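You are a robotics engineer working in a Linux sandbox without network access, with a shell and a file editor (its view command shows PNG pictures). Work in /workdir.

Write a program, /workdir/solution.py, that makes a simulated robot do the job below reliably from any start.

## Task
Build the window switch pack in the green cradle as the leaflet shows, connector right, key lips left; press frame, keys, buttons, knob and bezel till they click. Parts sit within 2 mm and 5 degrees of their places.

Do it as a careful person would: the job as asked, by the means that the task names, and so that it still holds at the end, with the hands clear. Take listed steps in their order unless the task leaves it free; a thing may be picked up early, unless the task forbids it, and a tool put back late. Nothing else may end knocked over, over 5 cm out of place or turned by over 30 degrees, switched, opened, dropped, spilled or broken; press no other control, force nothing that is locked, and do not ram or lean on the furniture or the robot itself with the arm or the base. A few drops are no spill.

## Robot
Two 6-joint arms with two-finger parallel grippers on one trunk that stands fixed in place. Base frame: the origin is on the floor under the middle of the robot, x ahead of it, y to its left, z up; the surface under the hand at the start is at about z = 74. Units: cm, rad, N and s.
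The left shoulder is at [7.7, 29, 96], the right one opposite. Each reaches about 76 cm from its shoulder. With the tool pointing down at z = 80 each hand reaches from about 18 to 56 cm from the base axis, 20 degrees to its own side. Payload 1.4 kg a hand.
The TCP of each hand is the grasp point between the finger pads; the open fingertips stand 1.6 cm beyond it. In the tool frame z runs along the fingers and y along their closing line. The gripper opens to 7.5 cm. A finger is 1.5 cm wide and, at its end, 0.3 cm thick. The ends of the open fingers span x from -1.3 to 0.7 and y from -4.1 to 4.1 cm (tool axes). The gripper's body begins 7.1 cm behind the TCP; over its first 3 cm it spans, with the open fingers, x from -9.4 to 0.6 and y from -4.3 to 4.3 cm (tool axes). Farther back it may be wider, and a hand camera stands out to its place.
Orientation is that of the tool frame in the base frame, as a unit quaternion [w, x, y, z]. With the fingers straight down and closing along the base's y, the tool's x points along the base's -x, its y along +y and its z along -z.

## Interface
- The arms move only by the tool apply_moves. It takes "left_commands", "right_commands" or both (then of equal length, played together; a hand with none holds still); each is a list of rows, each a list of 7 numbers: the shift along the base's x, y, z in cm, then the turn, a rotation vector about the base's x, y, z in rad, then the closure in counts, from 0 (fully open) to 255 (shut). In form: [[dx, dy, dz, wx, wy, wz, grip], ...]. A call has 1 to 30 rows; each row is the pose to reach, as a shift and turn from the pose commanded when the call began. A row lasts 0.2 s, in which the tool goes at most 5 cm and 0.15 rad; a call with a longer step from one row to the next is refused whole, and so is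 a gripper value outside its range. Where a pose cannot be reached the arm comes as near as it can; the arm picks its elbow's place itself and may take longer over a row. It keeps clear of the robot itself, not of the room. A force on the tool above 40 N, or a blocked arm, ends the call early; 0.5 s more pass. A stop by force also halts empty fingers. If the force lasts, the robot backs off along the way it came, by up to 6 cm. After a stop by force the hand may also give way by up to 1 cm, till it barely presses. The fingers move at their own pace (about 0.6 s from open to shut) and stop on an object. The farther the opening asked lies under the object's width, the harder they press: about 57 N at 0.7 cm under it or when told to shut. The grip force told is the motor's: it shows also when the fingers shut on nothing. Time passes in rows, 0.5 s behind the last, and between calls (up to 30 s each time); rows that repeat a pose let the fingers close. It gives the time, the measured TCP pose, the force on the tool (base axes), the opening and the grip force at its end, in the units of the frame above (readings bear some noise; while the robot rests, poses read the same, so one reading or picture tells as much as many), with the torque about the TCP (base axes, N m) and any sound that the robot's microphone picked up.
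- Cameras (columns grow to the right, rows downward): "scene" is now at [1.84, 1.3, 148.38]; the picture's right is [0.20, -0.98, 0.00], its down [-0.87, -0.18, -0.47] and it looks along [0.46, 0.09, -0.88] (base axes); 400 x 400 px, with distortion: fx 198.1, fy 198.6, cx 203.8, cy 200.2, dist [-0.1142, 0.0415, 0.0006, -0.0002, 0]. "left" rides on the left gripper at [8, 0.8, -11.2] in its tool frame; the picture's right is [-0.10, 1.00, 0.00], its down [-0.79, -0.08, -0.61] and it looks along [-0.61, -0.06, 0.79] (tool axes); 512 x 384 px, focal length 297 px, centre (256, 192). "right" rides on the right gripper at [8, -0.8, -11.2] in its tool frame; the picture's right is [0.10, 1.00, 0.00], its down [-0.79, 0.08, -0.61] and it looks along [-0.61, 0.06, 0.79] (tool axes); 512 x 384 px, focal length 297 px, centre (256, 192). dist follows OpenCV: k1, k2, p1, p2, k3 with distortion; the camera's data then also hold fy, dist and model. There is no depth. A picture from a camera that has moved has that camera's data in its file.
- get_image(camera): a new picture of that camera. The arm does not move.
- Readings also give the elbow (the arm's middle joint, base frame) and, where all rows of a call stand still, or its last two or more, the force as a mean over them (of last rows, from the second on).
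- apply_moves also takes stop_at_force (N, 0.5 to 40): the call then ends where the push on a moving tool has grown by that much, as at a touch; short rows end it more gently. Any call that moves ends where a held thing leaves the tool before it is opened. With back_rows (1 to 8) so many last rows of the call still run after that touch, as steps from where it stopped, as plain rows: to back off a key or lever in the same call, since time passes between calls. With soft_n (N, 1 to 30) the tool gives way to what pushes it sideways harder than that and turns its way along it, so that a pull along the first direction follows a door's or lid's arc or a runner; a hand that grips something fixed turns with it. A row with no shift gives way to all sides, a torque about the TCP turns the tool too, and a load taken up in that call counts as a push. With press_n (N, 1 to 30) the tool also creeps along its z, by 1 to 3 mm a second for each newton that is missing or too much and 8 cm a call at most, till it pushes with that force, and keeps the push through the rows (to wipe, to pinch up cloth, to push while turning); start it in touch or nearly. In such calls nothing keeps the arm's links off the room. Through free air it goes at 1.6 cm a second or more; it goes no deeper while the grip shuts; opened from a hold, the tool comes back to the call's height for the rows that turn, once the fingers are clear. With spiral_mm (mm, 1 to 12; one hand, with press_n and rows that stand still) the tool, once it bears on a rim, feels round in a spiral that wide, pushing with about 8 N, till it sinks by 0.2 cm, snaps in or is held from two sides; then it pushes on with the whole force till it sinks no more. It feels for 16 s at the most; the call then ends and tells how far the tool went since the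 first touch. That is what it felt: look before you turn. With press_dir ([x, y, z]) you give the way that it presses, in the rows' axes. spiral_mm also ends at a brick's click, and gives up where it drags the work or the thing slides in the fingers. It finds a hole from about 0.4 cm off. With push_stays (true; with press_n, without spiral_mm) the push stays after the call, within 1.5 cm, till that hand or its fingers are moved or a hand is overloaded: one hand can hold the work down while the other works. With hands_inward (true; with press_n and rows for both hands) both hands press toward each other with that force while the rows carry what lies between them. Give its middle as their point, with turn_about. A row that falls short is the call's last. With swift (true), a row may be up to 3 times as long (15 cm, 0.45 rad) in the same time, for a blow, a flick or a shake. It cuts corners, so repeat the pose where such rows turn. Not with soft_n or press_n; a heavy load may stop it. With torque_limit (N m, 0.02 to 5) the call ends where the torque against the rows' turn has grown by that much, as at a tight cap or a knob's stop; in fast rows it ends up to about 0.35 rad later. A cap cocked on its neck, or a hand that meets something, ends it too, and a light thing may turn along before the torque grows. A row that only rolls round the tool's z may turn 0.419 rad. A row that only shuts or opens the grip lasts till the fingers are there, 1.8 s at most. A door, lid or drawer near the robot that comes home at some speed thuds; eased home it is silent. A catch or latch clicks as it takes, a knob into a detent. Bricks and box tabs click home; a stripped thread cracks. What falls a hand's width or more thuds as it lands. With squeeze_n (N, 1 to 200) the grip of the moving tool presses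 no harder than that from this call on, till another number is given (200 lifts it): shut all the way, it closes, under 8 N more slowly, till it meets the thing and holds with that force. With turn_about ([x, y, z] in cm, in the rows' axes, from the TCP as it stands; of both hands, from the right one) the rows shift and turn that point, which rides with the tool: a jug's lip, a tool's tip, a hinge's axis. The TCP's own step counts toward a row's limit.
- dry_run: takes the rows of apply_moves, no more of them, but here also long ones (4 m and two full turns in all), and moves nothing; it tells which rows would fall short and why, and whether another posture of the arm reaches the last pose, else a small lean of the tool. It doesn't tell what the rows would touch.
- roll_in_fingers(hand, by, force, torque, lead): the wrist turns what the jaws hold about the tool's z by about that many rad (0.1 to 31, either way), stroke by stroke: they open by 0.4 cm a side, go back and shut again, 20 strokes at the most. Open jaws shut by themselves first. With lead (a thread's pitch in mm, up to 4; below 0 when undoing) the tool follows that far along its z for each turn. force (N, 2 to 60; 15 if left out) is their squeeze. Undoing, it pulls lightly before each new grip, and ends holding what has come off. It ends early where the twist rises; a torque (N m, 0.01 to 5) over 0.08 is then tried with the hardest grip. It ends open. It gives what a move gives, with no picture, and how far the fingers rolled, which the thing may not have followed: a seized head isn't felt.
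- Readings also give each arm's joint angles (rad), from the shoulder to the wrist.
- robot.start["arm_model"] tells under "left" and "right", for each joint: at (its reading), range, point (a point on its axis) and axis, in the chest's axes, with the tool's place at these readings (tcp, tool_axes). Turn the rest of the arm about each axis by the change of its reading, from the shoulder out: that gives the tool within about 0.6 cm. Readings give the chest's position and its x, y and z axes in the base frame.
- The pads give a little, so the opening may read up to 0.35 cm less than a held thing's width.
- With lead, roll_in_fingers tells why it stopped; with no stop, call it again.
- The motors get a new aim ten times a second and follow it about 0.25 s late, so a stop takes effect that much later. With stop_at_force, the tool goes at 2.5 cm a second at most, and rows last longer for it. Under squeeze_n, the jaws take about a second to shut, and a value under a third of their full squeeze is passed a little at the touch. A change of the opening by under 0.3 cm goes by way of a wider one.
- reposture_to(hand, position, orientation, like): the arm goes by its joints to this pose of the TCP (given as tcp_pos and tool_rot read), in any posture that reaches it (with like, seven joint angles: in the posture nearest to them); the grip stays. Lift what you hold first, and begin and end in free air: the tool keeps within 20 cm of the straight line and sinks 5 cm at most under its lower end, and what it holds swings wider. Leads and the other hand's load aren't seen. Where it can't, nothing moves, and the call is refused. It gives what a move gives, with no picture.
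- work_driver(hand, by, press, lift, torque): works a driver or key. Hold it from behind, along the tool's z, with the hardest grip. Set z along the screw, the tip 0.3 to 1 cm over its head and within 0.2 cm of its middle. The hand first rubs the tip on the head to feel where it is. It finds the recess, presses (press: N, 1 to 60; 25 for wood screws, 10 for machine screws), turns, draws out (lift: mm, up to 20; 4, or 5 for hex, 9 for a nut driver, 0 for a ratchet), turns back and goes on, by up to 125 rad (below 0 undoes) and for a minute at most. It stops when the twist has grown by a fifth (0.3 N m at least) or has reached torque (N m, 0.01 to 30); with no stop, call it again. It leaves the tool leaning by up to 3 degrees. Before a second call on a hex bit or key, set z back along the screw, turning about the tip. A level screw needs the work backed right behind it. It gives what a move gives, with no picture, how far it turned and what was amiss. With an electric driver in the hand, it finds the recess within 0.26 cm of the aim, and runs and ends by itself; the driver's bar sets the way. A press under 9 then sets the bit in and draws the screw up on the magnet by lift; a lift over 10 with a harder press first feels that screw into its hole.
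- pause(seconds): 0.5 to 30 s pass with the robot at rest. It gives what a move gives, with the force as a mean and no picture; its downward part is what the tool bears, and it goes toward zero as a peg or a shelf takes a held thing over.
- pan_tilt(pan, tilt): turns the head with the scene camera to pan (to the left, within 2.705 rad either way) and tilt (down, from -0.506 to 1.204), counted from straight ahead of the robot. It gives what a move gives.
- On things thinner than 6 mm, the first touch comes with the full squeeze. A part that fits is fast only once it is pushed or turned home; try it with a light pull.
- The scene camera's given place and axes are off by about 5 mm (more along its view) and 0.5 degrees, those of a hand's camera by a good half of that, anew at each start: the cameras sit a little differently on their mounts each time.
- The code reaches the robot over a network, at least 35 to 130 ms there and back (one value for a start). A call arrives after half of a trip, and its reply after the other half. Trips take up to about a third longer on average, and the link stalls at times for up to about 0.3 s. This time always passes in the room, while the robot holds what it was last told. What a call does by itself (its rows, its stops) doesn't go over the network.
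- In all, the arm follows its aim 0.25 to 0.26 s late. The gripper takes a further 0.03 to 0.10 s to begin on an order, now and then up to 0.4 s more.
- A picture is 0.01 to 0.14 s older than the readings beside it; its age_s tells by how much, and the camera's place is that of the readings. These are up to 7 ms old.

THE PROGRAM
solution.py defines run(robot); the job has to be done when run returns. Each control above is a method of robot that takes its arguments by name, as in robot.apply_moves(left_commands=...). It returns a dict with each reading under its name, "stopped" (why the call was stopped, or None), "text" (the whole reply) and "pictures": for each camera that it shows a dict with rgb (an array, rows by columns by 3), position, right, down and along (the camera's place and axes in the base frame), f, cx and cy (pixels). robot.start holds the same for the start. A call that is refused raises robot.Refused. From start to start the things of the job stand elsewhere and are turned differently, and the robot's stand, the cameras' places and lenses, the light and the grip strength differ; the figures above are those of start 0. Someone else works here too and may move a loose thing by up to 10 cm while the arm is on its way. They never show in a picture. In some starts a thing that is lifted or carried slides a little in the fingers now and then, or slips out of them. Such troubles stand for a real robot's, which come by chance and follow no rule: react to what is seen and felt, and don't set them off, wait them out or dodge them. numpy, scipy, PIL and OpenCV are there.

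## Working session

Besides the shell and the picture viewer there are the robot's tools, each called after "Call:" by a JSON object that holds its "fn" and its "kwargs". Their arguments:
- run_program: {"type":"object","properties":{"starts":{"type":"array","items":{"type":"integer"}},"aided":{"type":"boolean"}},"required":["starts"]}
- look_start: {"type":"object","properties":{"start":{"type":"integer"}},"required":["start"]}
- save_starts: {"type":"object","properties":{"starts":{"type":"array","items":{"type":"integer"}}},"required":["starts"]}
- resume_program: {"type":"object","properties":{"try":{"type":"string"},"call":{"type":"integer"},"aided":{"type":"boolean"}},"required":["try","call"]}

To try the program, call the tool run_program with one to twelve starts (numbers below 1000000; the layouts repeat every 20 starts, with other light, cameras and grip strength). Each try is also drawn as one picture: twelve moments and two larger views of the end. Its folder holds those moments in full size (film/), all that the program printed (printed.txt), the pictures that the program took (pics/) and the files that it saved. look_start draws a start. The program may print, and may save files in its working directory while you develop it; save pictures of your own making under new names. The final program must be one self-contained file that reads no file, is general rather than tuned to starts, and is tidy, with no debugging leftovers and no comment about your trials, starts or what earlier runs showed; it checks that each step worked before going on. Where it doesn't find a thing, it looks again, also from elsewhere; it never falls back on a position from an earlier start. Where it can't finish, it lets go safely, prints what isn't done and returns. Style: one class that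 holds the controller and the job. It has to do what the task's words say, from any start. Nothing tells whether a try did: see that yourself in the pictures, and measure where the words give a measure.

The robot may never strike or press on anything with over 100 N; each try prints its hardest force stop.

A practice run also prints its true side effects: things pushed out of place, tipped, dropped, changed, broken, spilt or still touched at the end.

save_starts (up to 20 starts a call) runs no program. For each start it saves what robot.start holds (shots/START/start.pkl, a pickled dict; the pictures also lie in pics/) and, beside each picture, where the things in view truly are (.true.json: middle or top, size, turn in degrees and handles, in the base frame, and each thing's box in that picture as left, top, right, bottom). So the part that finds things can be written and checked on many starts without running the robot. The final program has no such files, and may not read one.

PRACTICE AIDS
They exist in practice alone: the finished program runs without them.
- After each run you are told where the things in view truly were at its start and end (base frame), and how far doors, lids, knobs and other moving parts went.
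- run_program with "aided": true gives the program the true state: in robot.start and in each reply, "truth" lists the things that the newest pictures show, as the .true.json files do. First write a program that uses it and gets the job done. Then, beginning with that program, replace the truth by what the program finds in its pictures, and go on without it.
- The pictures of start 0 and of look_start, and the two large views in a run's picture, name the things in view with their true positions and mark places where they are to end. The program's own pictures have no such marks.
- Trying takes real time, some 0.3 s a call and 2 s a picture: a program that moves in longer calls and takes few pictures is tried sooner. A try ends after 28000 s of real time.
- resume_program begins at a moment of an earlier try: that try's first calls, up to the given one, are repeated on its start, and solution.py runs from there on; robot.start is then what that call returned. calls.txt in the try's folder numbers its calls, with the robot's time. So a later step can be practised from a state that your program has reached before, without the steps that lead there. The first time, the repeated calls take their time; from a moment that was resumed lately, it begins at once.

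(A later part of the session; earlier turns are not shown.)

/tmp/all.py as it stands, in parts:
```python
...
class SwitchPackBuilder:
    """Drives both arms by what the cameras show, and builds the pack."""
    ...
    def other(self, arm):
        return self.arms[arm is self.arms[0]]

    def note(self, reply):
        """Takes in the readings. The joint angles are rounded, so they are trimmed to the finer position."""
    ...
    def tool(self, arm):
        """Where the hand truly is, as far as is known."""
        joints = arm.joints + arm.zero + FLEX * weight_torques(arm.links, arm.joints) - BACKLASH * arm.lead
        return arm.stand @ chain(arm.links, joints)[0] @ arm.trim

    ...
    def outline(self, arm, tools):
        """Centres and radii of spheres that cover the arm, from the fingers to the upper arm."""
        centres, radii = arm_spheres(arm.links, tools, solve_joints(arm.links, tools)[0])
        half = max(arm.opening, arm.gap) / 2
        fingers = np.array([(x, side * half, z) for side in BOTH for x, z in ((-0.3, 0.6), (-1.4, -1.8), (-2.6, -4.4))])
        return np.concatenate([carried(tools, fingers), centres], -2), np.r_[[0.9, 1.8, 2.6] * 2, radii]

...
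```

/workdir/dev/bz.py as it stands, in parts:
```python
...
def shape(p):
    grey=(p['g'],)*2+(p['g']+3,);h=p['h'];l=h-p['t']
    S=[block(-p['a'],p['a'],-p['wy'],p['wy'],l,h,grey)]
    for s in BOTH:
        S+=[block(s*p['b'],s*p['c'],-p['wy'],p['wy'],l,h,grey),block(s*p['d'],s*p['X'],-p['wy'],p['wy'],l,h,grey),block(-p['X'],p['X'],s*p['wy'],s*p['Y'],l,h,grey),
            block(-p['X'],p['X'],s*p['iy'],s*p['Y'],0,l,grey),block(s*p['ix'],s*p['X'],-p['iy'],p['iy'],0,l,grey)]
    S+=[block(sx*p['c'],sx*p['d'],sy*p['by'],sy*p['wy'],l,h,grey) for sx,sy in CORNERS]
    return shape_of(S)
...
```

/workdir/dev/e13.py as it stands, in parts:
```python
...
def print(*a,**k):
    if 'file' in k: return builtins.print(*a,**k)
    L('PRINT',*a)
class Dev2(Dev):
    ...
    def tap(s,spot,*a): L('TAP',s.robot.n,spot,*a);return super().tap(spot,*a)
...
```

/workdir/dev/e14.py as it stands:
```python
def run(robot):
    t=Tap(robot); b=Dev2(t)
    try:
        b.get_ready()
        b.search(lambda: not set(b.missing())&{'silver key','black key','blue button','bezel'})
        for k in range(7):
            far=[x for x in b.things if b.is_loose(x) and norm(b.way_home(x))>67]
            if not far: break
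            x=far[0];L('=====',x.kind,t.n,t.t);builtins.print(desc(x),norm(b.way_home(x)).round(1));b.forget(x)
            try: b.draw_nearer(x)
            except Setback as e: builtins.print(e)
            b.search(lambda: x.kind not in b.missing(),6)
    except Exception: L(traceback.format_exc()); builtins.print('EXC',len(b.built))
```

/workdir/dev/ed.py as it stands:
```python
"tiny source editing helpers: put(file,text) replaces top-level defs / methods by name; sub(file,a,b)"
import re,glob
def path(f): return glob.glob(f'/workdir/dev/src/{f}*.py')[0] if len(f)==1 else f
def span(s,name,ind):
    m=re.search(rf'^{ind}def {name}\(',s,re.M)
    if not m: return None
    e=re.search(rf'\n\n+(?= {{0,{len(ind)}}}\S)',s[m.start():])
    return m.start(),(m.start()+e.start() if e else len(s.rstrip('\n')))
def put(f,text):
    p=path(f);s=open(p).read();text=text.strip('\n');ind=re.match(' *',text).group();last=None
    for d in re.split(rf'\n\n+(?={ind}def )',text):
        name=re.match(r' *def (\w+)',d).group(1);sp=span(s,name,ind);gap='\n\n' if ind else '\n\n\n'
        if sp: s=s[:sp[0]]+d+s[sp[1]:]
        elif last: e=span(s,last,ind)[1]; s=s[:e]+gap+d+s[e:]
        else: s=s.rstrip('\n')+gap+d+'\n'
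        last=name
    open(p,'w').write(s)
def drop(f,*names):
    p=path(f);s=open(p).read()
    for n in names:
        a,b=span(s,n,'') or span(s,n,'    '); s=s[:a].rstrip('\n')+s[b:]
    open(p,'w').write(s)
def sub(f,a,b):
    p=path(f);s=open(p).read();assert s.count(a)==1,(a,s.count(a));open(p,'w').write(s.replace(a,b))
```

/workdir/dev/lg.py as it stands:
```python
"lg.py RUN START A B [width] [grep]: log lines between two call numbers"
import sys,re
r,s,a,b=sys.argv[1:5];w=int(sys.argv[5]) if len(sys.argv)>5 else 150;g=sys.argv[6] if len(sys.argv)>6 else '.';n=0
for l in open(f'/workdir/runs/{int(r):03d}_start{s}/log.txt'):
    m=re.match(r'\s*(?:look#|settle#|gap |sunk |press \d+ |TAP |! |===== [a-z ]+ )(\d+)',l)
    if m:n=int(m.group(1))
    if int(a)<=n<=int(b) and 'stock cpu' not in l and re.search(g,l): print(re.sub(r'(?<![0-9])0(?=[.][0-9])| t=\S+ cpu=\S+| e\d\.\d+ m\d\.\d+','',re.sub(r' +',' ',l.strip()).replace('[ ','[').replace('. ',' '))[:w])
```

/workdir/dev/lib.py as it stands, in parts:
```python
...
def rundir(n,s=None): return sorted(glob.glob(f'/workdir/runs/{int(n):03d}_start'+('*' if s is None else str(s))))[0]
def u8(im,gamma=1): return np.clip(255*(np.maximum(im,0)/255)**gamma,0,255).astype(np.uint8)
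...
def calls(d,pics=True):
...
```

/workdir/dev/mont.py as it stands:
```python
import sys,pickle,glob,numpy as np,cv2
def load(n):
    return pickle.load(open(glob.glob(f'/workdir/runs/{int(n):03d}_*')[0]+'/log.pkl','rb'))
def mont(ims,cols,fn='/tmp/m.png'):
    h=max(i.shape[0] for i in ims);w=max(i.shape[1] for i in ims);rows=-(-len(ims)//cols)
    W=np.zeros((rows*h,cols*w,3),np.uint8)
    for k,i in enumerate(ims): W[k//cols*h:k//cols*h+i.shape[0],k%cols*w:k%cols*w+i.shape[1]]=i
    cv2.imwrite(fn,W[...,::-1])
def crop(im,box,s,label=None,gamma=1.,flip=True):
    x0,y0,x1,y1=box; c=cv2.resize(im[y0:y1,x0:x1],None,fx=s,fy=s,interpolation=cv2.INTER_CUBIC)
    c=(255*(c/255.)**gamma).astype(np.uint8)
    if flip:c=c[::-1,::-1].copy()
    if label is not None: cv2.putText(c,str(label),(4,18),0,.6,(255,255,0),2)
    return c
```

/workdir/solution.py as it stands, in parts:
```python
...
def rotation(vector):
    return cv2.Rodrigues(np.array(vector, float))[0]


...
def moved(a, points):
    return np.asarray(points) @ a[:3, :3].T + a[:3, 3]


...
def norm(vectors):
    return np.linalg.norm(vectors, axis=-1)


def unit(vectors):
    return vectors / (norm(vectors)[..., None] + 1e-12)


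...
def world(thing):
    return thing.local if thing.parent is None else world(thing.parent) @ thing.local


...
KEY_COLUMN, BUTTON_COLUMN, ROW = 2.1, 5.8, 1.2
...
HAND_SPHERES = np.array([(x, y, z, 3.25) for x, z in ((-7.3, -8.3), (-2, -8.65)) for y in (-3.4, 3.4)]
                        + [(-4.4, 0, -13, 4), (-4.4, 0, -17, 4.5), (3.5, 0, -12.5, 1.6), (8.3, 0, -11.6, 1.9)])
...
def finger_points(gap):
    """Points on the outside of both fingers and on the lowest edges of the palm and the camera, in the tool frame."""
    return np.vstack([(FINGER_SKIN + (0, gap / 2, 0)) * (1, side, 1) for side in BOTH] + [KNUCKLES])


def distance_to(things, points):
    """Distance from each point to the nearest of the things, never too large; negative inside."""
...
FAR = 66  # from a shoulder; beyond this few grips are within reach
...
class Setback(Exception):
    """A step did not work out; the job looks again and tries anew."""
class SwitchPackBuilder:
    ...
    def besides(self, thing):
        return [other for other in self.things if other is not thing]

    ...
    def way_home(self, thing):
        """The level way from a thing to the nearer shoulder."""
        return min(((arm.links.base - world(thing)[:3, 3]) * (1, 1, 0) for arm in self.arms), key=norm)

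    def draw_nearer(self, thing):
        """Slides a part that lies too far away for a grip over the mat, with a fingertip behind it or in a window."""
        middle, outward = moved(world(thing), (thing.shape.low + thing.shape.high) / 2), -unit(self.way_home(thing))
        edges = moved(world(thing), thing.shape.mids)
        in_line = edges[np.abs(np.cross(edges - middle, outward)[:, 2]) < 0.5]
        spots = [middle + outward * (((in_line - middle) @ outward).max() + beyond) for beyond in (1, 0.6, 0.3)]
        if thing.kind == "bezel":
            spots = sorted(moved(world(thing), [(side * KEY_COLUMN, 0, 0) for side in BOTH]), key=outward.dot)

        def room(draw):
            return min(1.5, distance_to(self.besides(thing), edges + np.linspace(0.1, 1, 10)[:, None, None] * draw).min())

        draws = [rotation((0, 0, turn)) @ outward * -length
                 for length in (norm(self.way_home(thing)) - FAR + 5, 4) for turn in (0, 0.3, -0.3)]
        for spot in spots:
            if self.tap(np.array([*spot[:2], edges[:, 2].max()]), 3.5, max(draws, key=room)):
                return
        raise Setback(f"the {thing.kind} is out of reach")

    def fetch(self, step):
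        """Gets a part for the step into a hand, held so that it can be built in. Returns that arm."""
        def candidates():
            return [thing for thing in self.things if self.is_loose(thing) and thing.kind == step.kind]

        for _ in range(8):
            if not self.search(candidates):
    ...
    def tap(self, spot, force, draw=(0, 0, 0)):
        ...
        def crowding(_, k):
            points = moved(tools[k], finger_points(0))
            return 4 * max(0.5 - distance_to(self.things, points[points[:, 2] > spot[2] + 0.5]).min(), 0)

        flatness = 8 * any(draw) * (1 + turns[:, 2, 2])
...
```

Call:
{"fn": "run_program", "kwargs": {"starts": [0,4], "aided": true}}

```text
start 0: the program ran to its end; ended at 160 s after 64 calls; force stops 0; side effects: none; picture: runs/019_start0/film.png
truly, at the start (base frame, cm): dark grey housing middle [48.8, 21.3, 74.9], turned -50.0 degrees; green circuit board middle [36.4, 23.7, 75.4], turned -47.0 degrees; silicone key pad middle [30.8, 15.3, 75.5], turned -49.0 degrees; orange pusher middle [54.9, -10.3, 75.0], turned 49.0 degrees; orange pusher middle [61.3, -17.2, 75.0], turned -13.0 degrees; orange pusher middle [50.1, -7.4, 75.0], turned 111.0 degrees; orange pusher middle [37.4, -8.1, 75.0], turned -38.0 degrees; white guide frame middle [24.7, 11.5, 75.7], turned -48.0 degrees; silver window key middle [59.9, 8.5, 74.9], turned -61.0 degrees; silver window key middle [64.5, -4.9, 74.9], turned -56.0 degrees; black window key middle [59.0, -0.6, 74.9], turned -62.0 degrees; black window key middle [58.5, -6.1, 74.9], turned -75.0 degrees; red push button middle [39.2, -1.1, 74.7], turned 80.0 degrees; blue push button middle [32.5, 0.3, 74.7], turned -71.0 degrees; green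 push button middle [30.1, 2.6, 74.7], turned -155.0 degrees; black mirror knob middle [47.8, -13.2, 75.0], turned 45.0 degrees
truly, at the end (base frame, cm): dark grey housing middle [48.8, 21.3, 74.9], turned -50.0 degrees; green circuit board middle [36.4, 23.7, 75.4], turned -47.0 degrees; silicone key pad middle [30.8, 15.3, 75.5], turned -49.0 degrees; orange pusher middle [54.9, -10.3, 75.0], turned 49.0 degrees; orange pusher middle [50.1, -7.4, 75.0], turned 111.0 degrees; orange pusher middle [37.4, -8.1, 75.0], turned -38.0 degrees; white guide frame middle [24.7, 11.5, 75.7], turned -48.0 degrees; silver window key middle [59.9, 8.5, 74.9], turned -61.0 degrees; silver window key middle [64.2, -5.2, 74.9], turned -56.0 degrees; black window key middle [59.0, -0.6, 74.9], turned -62.0 degrees; black window key middle [58.5, -6.1, 74.9], turned -75.0 degrees; red push button middle [39.2, -1.1, 74.7], turned 80.0 degrees; blue push button middle [32.5, 0.3, 74.7], turned -71.0 degrees; green push button middle [30.1, 2.6, 74.7], turned -155.0 degrees; black mirror knob middle [47.8, -13.2, 75.0], turned 45.0 degrees; grey trim bezel middle [66.2, -1.8, 76.8], turned -72.0 degrees
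bezel@[20.5  9.4  0. ]158/0 s0.99x247 71.3

start 4: the program ran to its end; ended at 235 s after 118 calls; force stops 0; side effects: none; picture: runs/019_start4/film.png
truly, at the start (base frame, cm): dark grey housing middle [54.1, 28.2, 74.9], turned -41.0 degrees; green circuit board middle [39.9, 27.6, 75.4], turned -58.0 degrees; silicone key pad middle [33.6, 22.7, 75.5], turned -44.0 degrees; orange pusher middle [41.3, 16.1, 75.0], turned 131.0 degrees; orange pusher middle [64.5, -2.2, 75.0], turned 17.0 degrees; orange pusher middle [61.2, 20.4, 75.0], turned 144.0 degrees; orange pusher middle [40.5, 6.4, 75.0], turned -173.0 degrees; white guide frame middle [27.9, 15.2, 75.7], turned -49.0 degrees; silver window key middle [62.3, 2.6, 74.9], turned -24.0 degrees; silver window key middle [59.5, -9.7, 74.9], turned -66.0 degrees; black window key middle [55.1, -4.1, 74.9], turned -53.0 degrees; red push button middle [50.6, -6.8, 74.7], turned -166.0 degrees; blue push button middle [48.6, 39.8, 74.7], turned -4.0 degrees; green push button middle [49.7, -15.1, 74.7], turned 56.0 degrees; black mirror knob middle [38.9, 0.3, 75.0], turned 25.0 degrees; grey trim bezel middle [72.4, 4.4, 74.7], turned 128.0 degrees
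truly, at the end (base frame, cm): dark grey housing middle [54.1, 28.2, 74.9], turned -41.0 degrees; green circuit board middle [39.9, 27.6, 75.4], turned -58.0 degrees; silicone key pad middle [33.6, 22.7, 75.5], turned -44.0 degrees; orange pusher middle [64.5, -2.2, 75.0], turned 17.0 degrees; orange pusher middle [61.2, 20.4, 75.0], turned 144.0 degrees; orange pusher middle [40.5, 6.4, 75.0], turned -173.0 degrees; white guide frame middle [27.9, 15.2, 75.7], turned -49.0 degrees; silver window key middle [62.3, 2.6, 74.9], turned -24.0 degrees; silver window key middle [59.5, -9.7, 74.9], turned -66.0 degrees; black window key middle [55.1, -4.1, 74.9], turned -53.0 degrees; black window key middle [69.9, -12.4, 74.9], turned 114.0 degrees; red push button middle [50.6, -6.8, 74.7], turned -166.0 degrees; green push button middle [49.7, -15.1, 74.7], turned 56.0 degrees; black mirror knob middle [38.9, 0.3, 75.0], turned 25.0 degrees; grey trim bezel middle [66.9, 8.8, 74.7], turned 132.0 degrees; leaflet middle [76.0, 31.3, 87.3], turned -43.0 degrees
bezel@[18.6  8.3 -0.1]173/0 s0.95x260 71.5
bezel@[15.1  7.1 -0.1]174/0 s0.79x260 67.8
```

```bash
cd /workdir/dev && cat > film.py <<'E'
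"film.py RUN START: montage of the pictures logged as 'film'"
from lib import *
import re
d=rundir(sys.argv[1],sys.argv[2]);ns=[int(x) for x in re.findall(r'film (\d+)',open(d+'/log.txt').read())]
ims=[cv2.resize(cv2.imread(list(c[2]['pictures'].values())[0]['file'])[::-1,::-1][60:340,110:400],(300,290)) for c in calls(d,False) if c[0]=='get_image' and c[2]['n'] in ns][:15]
ims=[u8(i.astype(float),.7) for i in ims];ims+=[0*ims[0]]*(-len(ims)%5);cv2.imwrite('/tmp/m.png',np.vstack([np.hstack(ims[i:i+5]) for i in range(0,len(ims),5)]))
E
python3 film.py 19 0; grep -E "TAP|press" ../runs/019_start*/log.txt
```

```text
../runs/019_start0/log.txt:TAP 22 [71.84 -2.67 75.51] 3.5 [-3.   -2.65 -0.  ]
../runs/019_start0/log.txt:press 3.5 40 [-13.6 -43.7 -12.6]
../runs/019_start4/log.txt:TAP 67 [71.62  6.42 75.44] 3.5 [-3.16  2.45 -0.  ]
../runs/019_start4/log.txt:press 3.5 83 [-36.7 -14.   -6.2]
../runs/019_start4/log.txt:TAP 92 [68.26  7.97 75.45] 3.5 [-3.17  2.44 -0.  ]
../runs/019_start4/log.txt:press 3.5 107 [-40.1  -6.4  -7.7]
```

View /tmp/m.png

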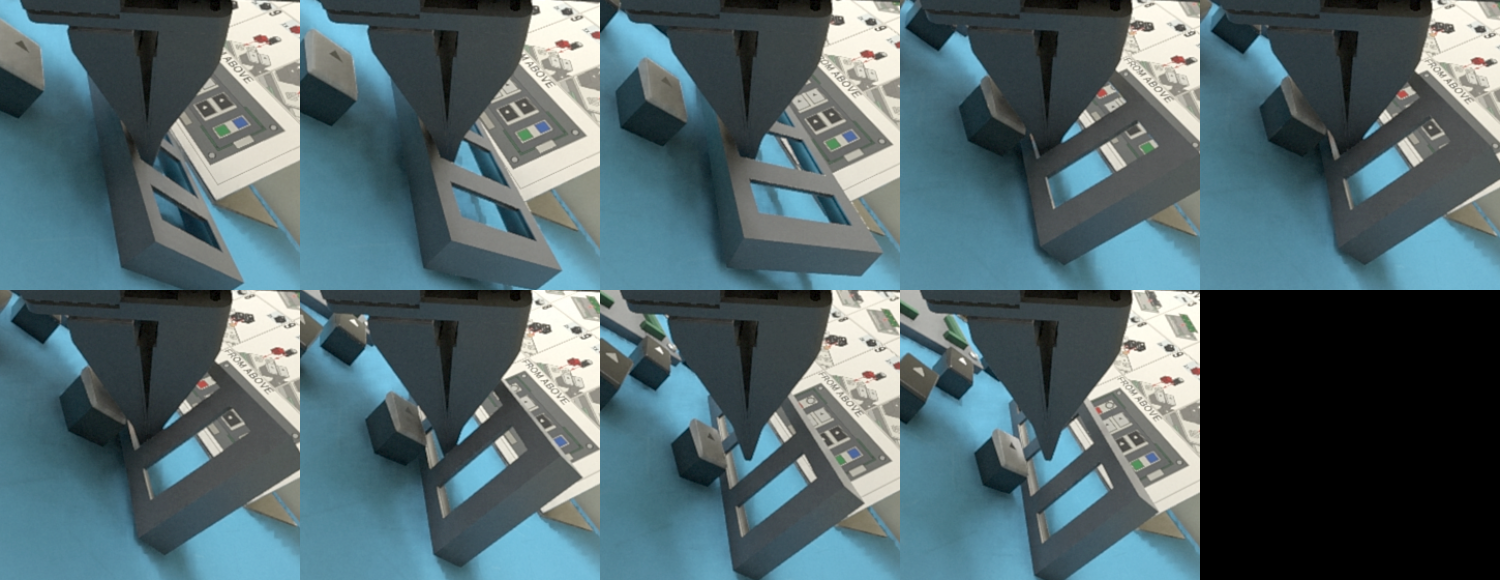

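```bash
cd /workdir/dev && python3 - <<'E'
from ed import *
put('i','''
    def draw_nearer(self, thing):
        """Slides a part that lies too far away for a grip over the mat, with a fingertip behind it.

        The bezel may also be drawn by a window, but only lengthwise, as it would tip over otherwise.
        """
        place, outward = world(thing), -unit(self.way_home(thing))
        middle, edges = moved(place, (thing.shape.low + thing.shape.high) / 2), moved(place, thing.shape.mids)
        in_line = edges[np.abs(np.cross(edges - middle, outward)[:, 2]) < 0.5]
        far_side = middle + outward * ((in_line - middle) @ outward).max()
        hooks = [(far_side + outward * beyond, outward, 0.3) for beyond in (1, 0.6, 0.3)]
        if thing.kind == "bezel":
            lengthwise = place[:3, 0] * np.sign(place[:3, 0] @ outward)
            hooks.append((middle - KEY_COLUMN * lengthwise, lengthwise, 0.2))

        def room(draw):
            return min(1.5, distance_to(self.besides(thing), edges + np.linspace(0.1, 1, 10)[:, None, None] * draw).min())

        for spot, way, swerve in hooks:
            draws = [rotation((0, 0, turn)) @ way * -length
                     for length in np.linspace(norm(self.way_home(thing)) - FAR + 5, 4, 3) for turn in (0, swerve, -swerve)]
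            if self.tap(np.array([*spot[:2], edges[:, 2].max()]), 3, max(draws, key=room)):
                return
        raise Setback(f"the {thing.kind} is out of reach")
''')
sub('i','''            points = moved(tools[k], finger_points(0))
            return 4 * max(0.5 - distance_to(self.things, points[points[:, 2] > spot[2] + 0.5]).min(), 0)
''','''            way = np.linspace(0, 1, 7)[:, None, None] * draw - (0, 0, 1.2 * any(draw))
            points, centres = moved(tools[k], finger_points(0)), moved(tools[k], HAND_SPHERES[:, :3])
            finger_room = distance_to(self.things, points[points[:, 2] > spot[2] + 0.5] + way).min()
            return 4 * max(0.5 - min(finger_room, (distance_to(self.things, centres + way) - HAND_SPHERES[:, 3]).min()), 0)
''')
E
cat src/*.py tap.py e13.py e14.py > ../solution.py
```

```text
(no output)
```

Call:
{"fn": "run_program", "kwargs": {"starts": [0,11], "aided": true}}

```text
start 0: the program ran to its end; ended at 136 s after 48 calls; force stops 0; side effects: none; picture: runs/020_start0/film.png
truly, at the start (base frame, cm): dark grey housing middle [48.8, 21.3, 74.9], turned -50.0 degrees; green circuit board middle [36.4, 23.7, 75.4], turned -47.0 degrees; silicone key pad middle [30.8, 15.3, 75.5], turned -49.0 degrees; orange pusher middle [54.9, -10.3, 75.0], turned 49.0 degrees; orange pusher middle [61.3, -17.2, 75.0], turned -13.0 degrees; orange pusher middle [50.1, -7.4, 75.0], turned 111.0 degrees; orange pusher middle [37.4, -8.1, 75.0], turned -38.0 degrees; white guide frame middle [24.7, 11.5, 75.7], turned -48.0 degrees; silver window key middle [59.9, 8.5, 74.9], turned -61.0 degrees; silver window key middle [64.5, -4.9, 74.9], turned -56.0 degrees; black window key middle [59.0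, -0.6, 74.9], turned -62.0 degrees; black window key middle [58.5, -6.1, 74.9], turned -75.0 degrees; red push button middle [39.2, -1.1, 74.7], turned 80.0 degrees; blue push button middle [32.5, 0.3, 74.7], turned -71.0 degrees; green push button middle [30.1, 2.6, 74.7], turned -155.0 degrees; black mirror knob middle [47.8, -13.2, 75.0], turned 45.0 degrees
truly, at the end (base frame, cm): dark grey housing middle [48.8, 21.3, 74.9], turned -50.0 degrees; green circuit board middle [36.4, 23.7, 75.4], turned -47.0 degrees; silicone key pad middle [30.8, 15.3, 75.5], turned -49.0 degrees; orange pusher middle [54.9, -10.3, 75.0], turned 49.0 degrees; orange pusher middle [61.3, -17.2, 75.0], turned -13.0 degrees; orange pusher middle [50.1, -7.4, 75.0], turned 111.0 degrees; orange pusher middle [37.4, -8.1, 75.0], turned -38.0 degrees; white guide frame middle [24.7, 11.5, 75.7], turned -48.0 degrees; silver window key middle [59.9, 8.5, 74.9], turned -61.0 degrees; silver window key middle [63.6, -5.3, 74.9], turned -66.0 degrees; black window key middle [59.0, -0.6, 74.9], turned -62.0 degrees; black window key middle [58.5, -6.1, 74.9], turned -75.0 degrees; red push button middle [39.2, -1.1, 74.7], turned 80.0 degrees; blue push button middle [32.5, 0.3, 74.7], turned -71.0 degrees; green push button middle [30.1, 2.6, 74.7], turned -155.0 degrees; black mirror knob middle [47.8, -13.2, 75.0], turned 45.0 degrees
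bezel@[20.5  9.4  0. ]158/0 s0.98x253 71.3
bezel@[19.7  7.5  0. ]160/0 s0.98x260 69.2

start 11: the program ran to its end; ended at 96 s after 31 calls; force stops 0; side effects: none; picture: runs/020_start11/film.png
truly, at the start (base frame, cm): dark grey housing middle [44.0, 29.3, 74.9], turned -42.0 degrees; green circuit board middle [34.8, 22.4, 75.4], turned -43.0 degrees; silicone key pad middle [30.2, 17.5, 75.5], turned -49.0 degrees; orange pusher middle [56.0, -7.3, 75.0], turned 100.0 degrees; orange pusher middle [40.2, 9.7, 75.0], turned 68.0 degrees; orange pusher middle [42.3, -14.9, 75.0], turned 105.0 degrees; orange pusher middle [45.3, 20.6, 75.0], turned -93.0 degrees; white guide frame middle [23.1, 9.2, 75.7], turned -22.0 degrees; silver window key middle [60.8, 0.0, 74.9], turned -76.0 degrees; black window key middle [51.0, -5.6, 74.9], turned 51.0 degrees; black window key middle [47.3, -14.0, 74.9], turned -62.0 degrees; red push button middle [52.6, 15.6, 74.7], turned -26.0 degrees; green push button middle [45.0, -8.0, 74.7], turned 20.0 degrees; black mirror knob middle [48.9, 18.2, 75.0], turned 176.0 degrees; grey trim bezel middle [64.9, 9.0, 74.7], turned -47.0 degrees; grey tray middle [13.7, 38.4, 75.1], turned -45.0 degrees
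truly, at the end (base frame, cm): dark grey housing middle [44.0, 29.3, 74.9], turned -42.0 degrees; green circuit board middle [34.8, 22.4, 75.4], turned -43.0 degrees; silicone key pad middle [30.2, 17.5, 75.5], turned -49.0 degrees; orange pusher middle [40.2, 9.7, 75.0], turned 68.0 degrees; orange pusher middle [42.3, -14.9, 75.0], turned 105.0 degrees; orange pusher middle [45.3, 20.6, 75.0], turned -93.0 degrees; white guide frame middle [23.1, 9.2, 75.7], turned -22.0 degrees; black window key middle [51.0, -5.6, 74.9], turned 51.0 degrees; black window key middle [47.3, -14.0, 74.9], turned -62.0 degrees; red push button middle [52.6, 15.6, 74.7], turned -26.0 degrees; blue push button middle [72.1, 0.9, 74.7], turned -148.0 degrees; green push button middle [45.0, -8.0, 74.7], turned 20.0 degrees; black mirror knob middle [48.9, 18.2, 75.0], turned 176.0 degrees; grey trim bezel middle [64.9, 9.0, 74.7], turned -47.0 degrees; leaflet middle [67.6, 26.8, 87.3], turned -44.0 degrees; grey tray middle [13.7, 38.4, 75.1], turned -45.0 degrees
EXC 0
```

```bash
cd /workdir/dev && tail -22 ../runs/020_start11/log.txt | cut -c1-200; python3 lg.py 20 0 22 99 140
```

```text
Traceback (most recent call last):
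  File "solution.py", line 2157, in run
    b.search(lambda: not set(b.missing())&{'silver key','black key','blue button','bezel'})
    ~~~~~~~~^^^^^^^^^^^^^^^^^^^^^^^^^^^^^^^^^^^^^^^^^^^^^^^^^^^^^^^^^^^^^^^^^^^^^^^^^^^^^^^
  File "solution.py", line 1563, in search
    arm = self.view_point(point, avoid=sights)
  File "solution.py", line 2147, in view_point
    def view_point(s,p,*a,**k): r=super().view_point(p,*a,**k);L('  view',moved(inverse(s.bench.local),p)[:2].round(),r and r.name);return r
                                  ~~~~~~~~~~~~~~~~~~^^^^^^^^^^
  File "solution.py", line 1529, in view_point
    self.travel(arm, tool)
    ~~~~~~~~~~~^^^^^^^^^^^
  File "solution.py", line 1141, in travel
    self.follow(arm, self.best_route(arm, target), 2)
    ~~~~~~~~~~~^^^^^^^^^^^^^^^^^^^^^^^^^^^^^^^^^^^^^^
  File "solution.py", line 1025, in follow
    self.send(arm, aims + aims[-1:] * rest)
    ~~~~~~~~~^^^^^^^^^^^^^^^^^^^^^^^^^^^^^^
  File "solution.py", line 1004, in send
    raise Setback(f"the {arm.name} arm stopped short: {self.reply['stopped'] or 'out of reach'}")
<run_path>.Setback: the left arm stopped short: out of reach

look#22 r[-.2 -1.3 -.2 0 -.1 .1] *cra.96
+ new black key@[16.3 -4 -0 ]-30/0 s.78x54
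+ new silver key@[19.7 1 0 ]-11/0 s.89x60
===== bezel 22 70.2
TAP 22 [74.54 .79 75.52] 3 [-3 -2.64 -0 ]
look#25 l[-.3 .3 -.7 .1 -0 -0 ]
settle#26 [-.2 -1.8 .8] 2 [0 .6 1.2] .4
press 3 30 [-10.8 -20.9 -5.1]
view [24 7.] right
look#35 r[-1.3 0 .2 -0 .2 .1]
+ new bezel@[19.7 7.5 0 ]160/0 s.98x260
===== bezel 35 103.7
TAP 35 [72.58 0 75.51] 3 [-3.65 -1.64 -0 ]
look#37 r[-0 -.1 .4 0 0 0 ] sil.43 sil.05
settle#38 [-2.4 -1.1 -4.4] 1 [-.8 -.4 -7.6] .6
press 3 41 [-13.9 -35.9 -.7]
view [-14 -8.] left
look#45 l[-.6 -.4 .2 -.1 -.1 -.1]
+ new pad@[-18.5 -8.4 1.3]-4/0 s.77x97
+ new green button@[-10.1 -17.9 -0 ]69/0 s1.00x32
view [14 9.] left
look#48 l[.5 -.5 -.8 .2 -0 -0 ] sil.37
- lost silver key@[19.7 1 0 ]-11/1 s.37x78
+ new bezel@[18.6 4.5 -0 ]159/0 s.89x260
+ new pusher@[26.1 -9.9 -0 ]40/0 s.98x42
+ new silver key@[19.4 .2 -0 ]-22/0 s1.00x67
```

```bash
cd /workdir/dev && cat oor.py; grep "  !" ../runs/020_start11/log.txt | cut -c1-330; python3 oor.py 20 11
```

```text
"oor.py run starts: calls that fell short"
from lib import *
for s in sys.argv[2:]:
    C=[c for c in calls(rundir(sys.argv[1],s),False) if c[0]!='mark']
    class R: start=C[0][2]
    b=SwitchPackBuilder(R)
    for c in C[1:]:
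        if c[0]=='get_image': continue
        old=[b.tool(a) for a in b.arms];b.note(c[2])
        for k,v in c[2].items():
            if 'out of reach' in k:
                i=int('right' in k[:6]);a=b.arms[i];T=b.tool(a);cs,r=b.outline(a,T);rows=c[1][a.name+'_commands']
                print(s,c[2]['n'],a.name[0],str(v)[-75:],'|',T[:3,3].round(),'goal',(old[i][:3,3]+rows[-1][:3]).round(),a.joints.round(1),'sep%.1f chest%.1f'%(b.separation(a,T),(distance_to(b.room,cs)-r).min()))
   ! 31 apply_moves {'left hand out of reach, approached as far as the arm can': 'row 15 (row 15: the arm would meet the other arm; short by 1.6 cm and 0.087 rad)'}
11 31 l 5 (row 15: the arm would meet the other arm; short by 1.6 cm and 0.087 rad) | [54. 18. 93.] goal [58. 17. 92.] [ 0.4  0.8  1.   1.2  1.9 -1.7] sep2.7 chest5.7
```

```bash
cd /workdir/dev && cat > t.py <<'E'
from lib import *
for r,s in [(20,11)]+[(17,x) for x in (0,1,4,8,11,13)]+[(16,x) for x in os.popen('ls -d ../runs/016_start* | sed "s/.*start//"').read().split()]:
    C=[c for c in calls(rundir(r,s),False) if c[0]!='mark']
    class R: start=C[0][2]
    b=SwitchPackBuilder(R);k0=0
    for c in C[1:]:
        if c[0]=='get_image': continue
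        old=[b.tool(a) for a in b.arms];b.note(c[2])
        for k,v in c[2].items():
            if 'out of reach' in k and 'other arm' in v and k0<3:
                k0+=1
                i=int('right' in k[:6]);a=b.arms[i];o=b.other(a);a.opening=a.gap;o.opening=o.gap
                A,ra=b.outline(a,b.tool(a));B,rb=b.outline(o,b.tool(o));D=cdist(A,B)-1.25*(ra[:,None]+rb)-2
                idx=np.dstack(np.unravel_index(np.argsort(D,axis=None)[:3],D.shape))[0]
                print(r,s,c[2]['n'],v[-32:],len(c[1][a.name+'_commands']),v[:7],[(int(i),int(j),round(float(D[i,j]),1)) for i,j in idx],b.tool(a)[:3,3].round(),b.tool(o)[:3,3].round())
E
python3 t.py
```

```text
20 11 31 ; short by 1.6 cm and 0.087 rad) 19 row 15  [(16, 11, 2.7), (15, 11, 2.8), (16, 19, 3.3)] [54. 18. 93.] [25.  2. 93.]
17 0 779 m; short by 1.1 cm and 0.07 rad) 18 row 6 ( [(13, 6, -0.9), (13, 10, 1.6), (13, 11, 2.0)] [44. 27. 94.] [34. 19. 89.]
17 0 782 m; short by 1.4 cm and 0.07 rad) 13 row 1 ( [(13, 6, -1.0), (13, 10, 1.5), (13, 11, 2.0)] [44. 27. 94.] [34. 19. 89.]
17 8 282 rm; short by 1.0 cm and 0.0 rad) 7 row 3 ( [(19, 7, 0.2), (11, 7, 1.6), (7, 0, 2.2)] [47.  9. 79.] [52. -6. 90.]
17 8 284 ; short by 2.3 cm and 0.035 rad) 7 row 1 ( [(19, 7, 0.2), (11, 7, 1.6), (7, 0, 2.2)] [47.  9. 80.] [52. -6. 90.]
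16 0 273 rm; short by 0.4 cm and 0.0 rad) 20 row 13  [(11, 6, 0.0), (7, 8, 0.6), (10, 6, 0.9)] [32.  8. 83.] [42. 20. 91.]
16 0 276 ; short by 0.4 cm and 0.035 rad) 17 row 1 ( [(11, 6, -0.1), (7, 8, 0.6), (10, 6, 0.8)] [32.  8. 83.] [42. 20. 91.]
16 0 279 ; short by 1.1 cm and 0.052 rad) 12 row 1 ( [(11, 6, -0.1), (7, 8, 0.5), (10, 6, 0.7)] [32.  8. 83.] [42. 20. 91.]
16 1 367 ; short by 1.6 cm and 0.052 rad) 23 row 16  [(7, 0, 1.0), (10, 0, 1.3), (6, 0, 1.4)] [ 27. -28.  82.] [ 27. -30. 101.]
16 1 370 ; short by 0.9 cm and 0.017 rad) 9 row 1 ( [(7, 0, 0.8), (10, 0, 1.0), (6, 0, 1.2)] [ 27. -28.  82.] [ 27. -30. 101.]
16 1 373 ; short by 1.3 cm and 0.035 rad) 9 row 1 ( [(7, 0, 0.7), (10, 0, 1.0), (6, 0, 1.1)] [ 27. -29.  82.] [ 27. -30. 101.]
16 4 560 ; short by 0.8 cm and 0.017 rad) 10 row 9 ( [(18, 6, -4.6), (17, 7, -4.3), (16, 7, -3.5)] [49. 14. 78.] [43.  4. 88.]
16 4 562 ; short by 0.5 cm and 0.017 rad) 9 row 1 ( [(18, 6, -4.6), (17, 7, -4.3), (16, 7, -3.5)] [49. 14. 78.] [44.  4. 88.]
16 4 564 ; short by 0.4 cm and 0.017 rad) 9 row 1 ( [(18, 6, -4.6), (17, 7, -4.3), (16, 7, -3.5)] [49. 14. 78.] [44.  4. 88.]
```

```bash
cd /workdir/dev && mkdir -p bak/r21 && cp src/* bak/r21/ && cat src/*.py tap.py e13.py > ../solution.py
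```

```text
(no output)
```

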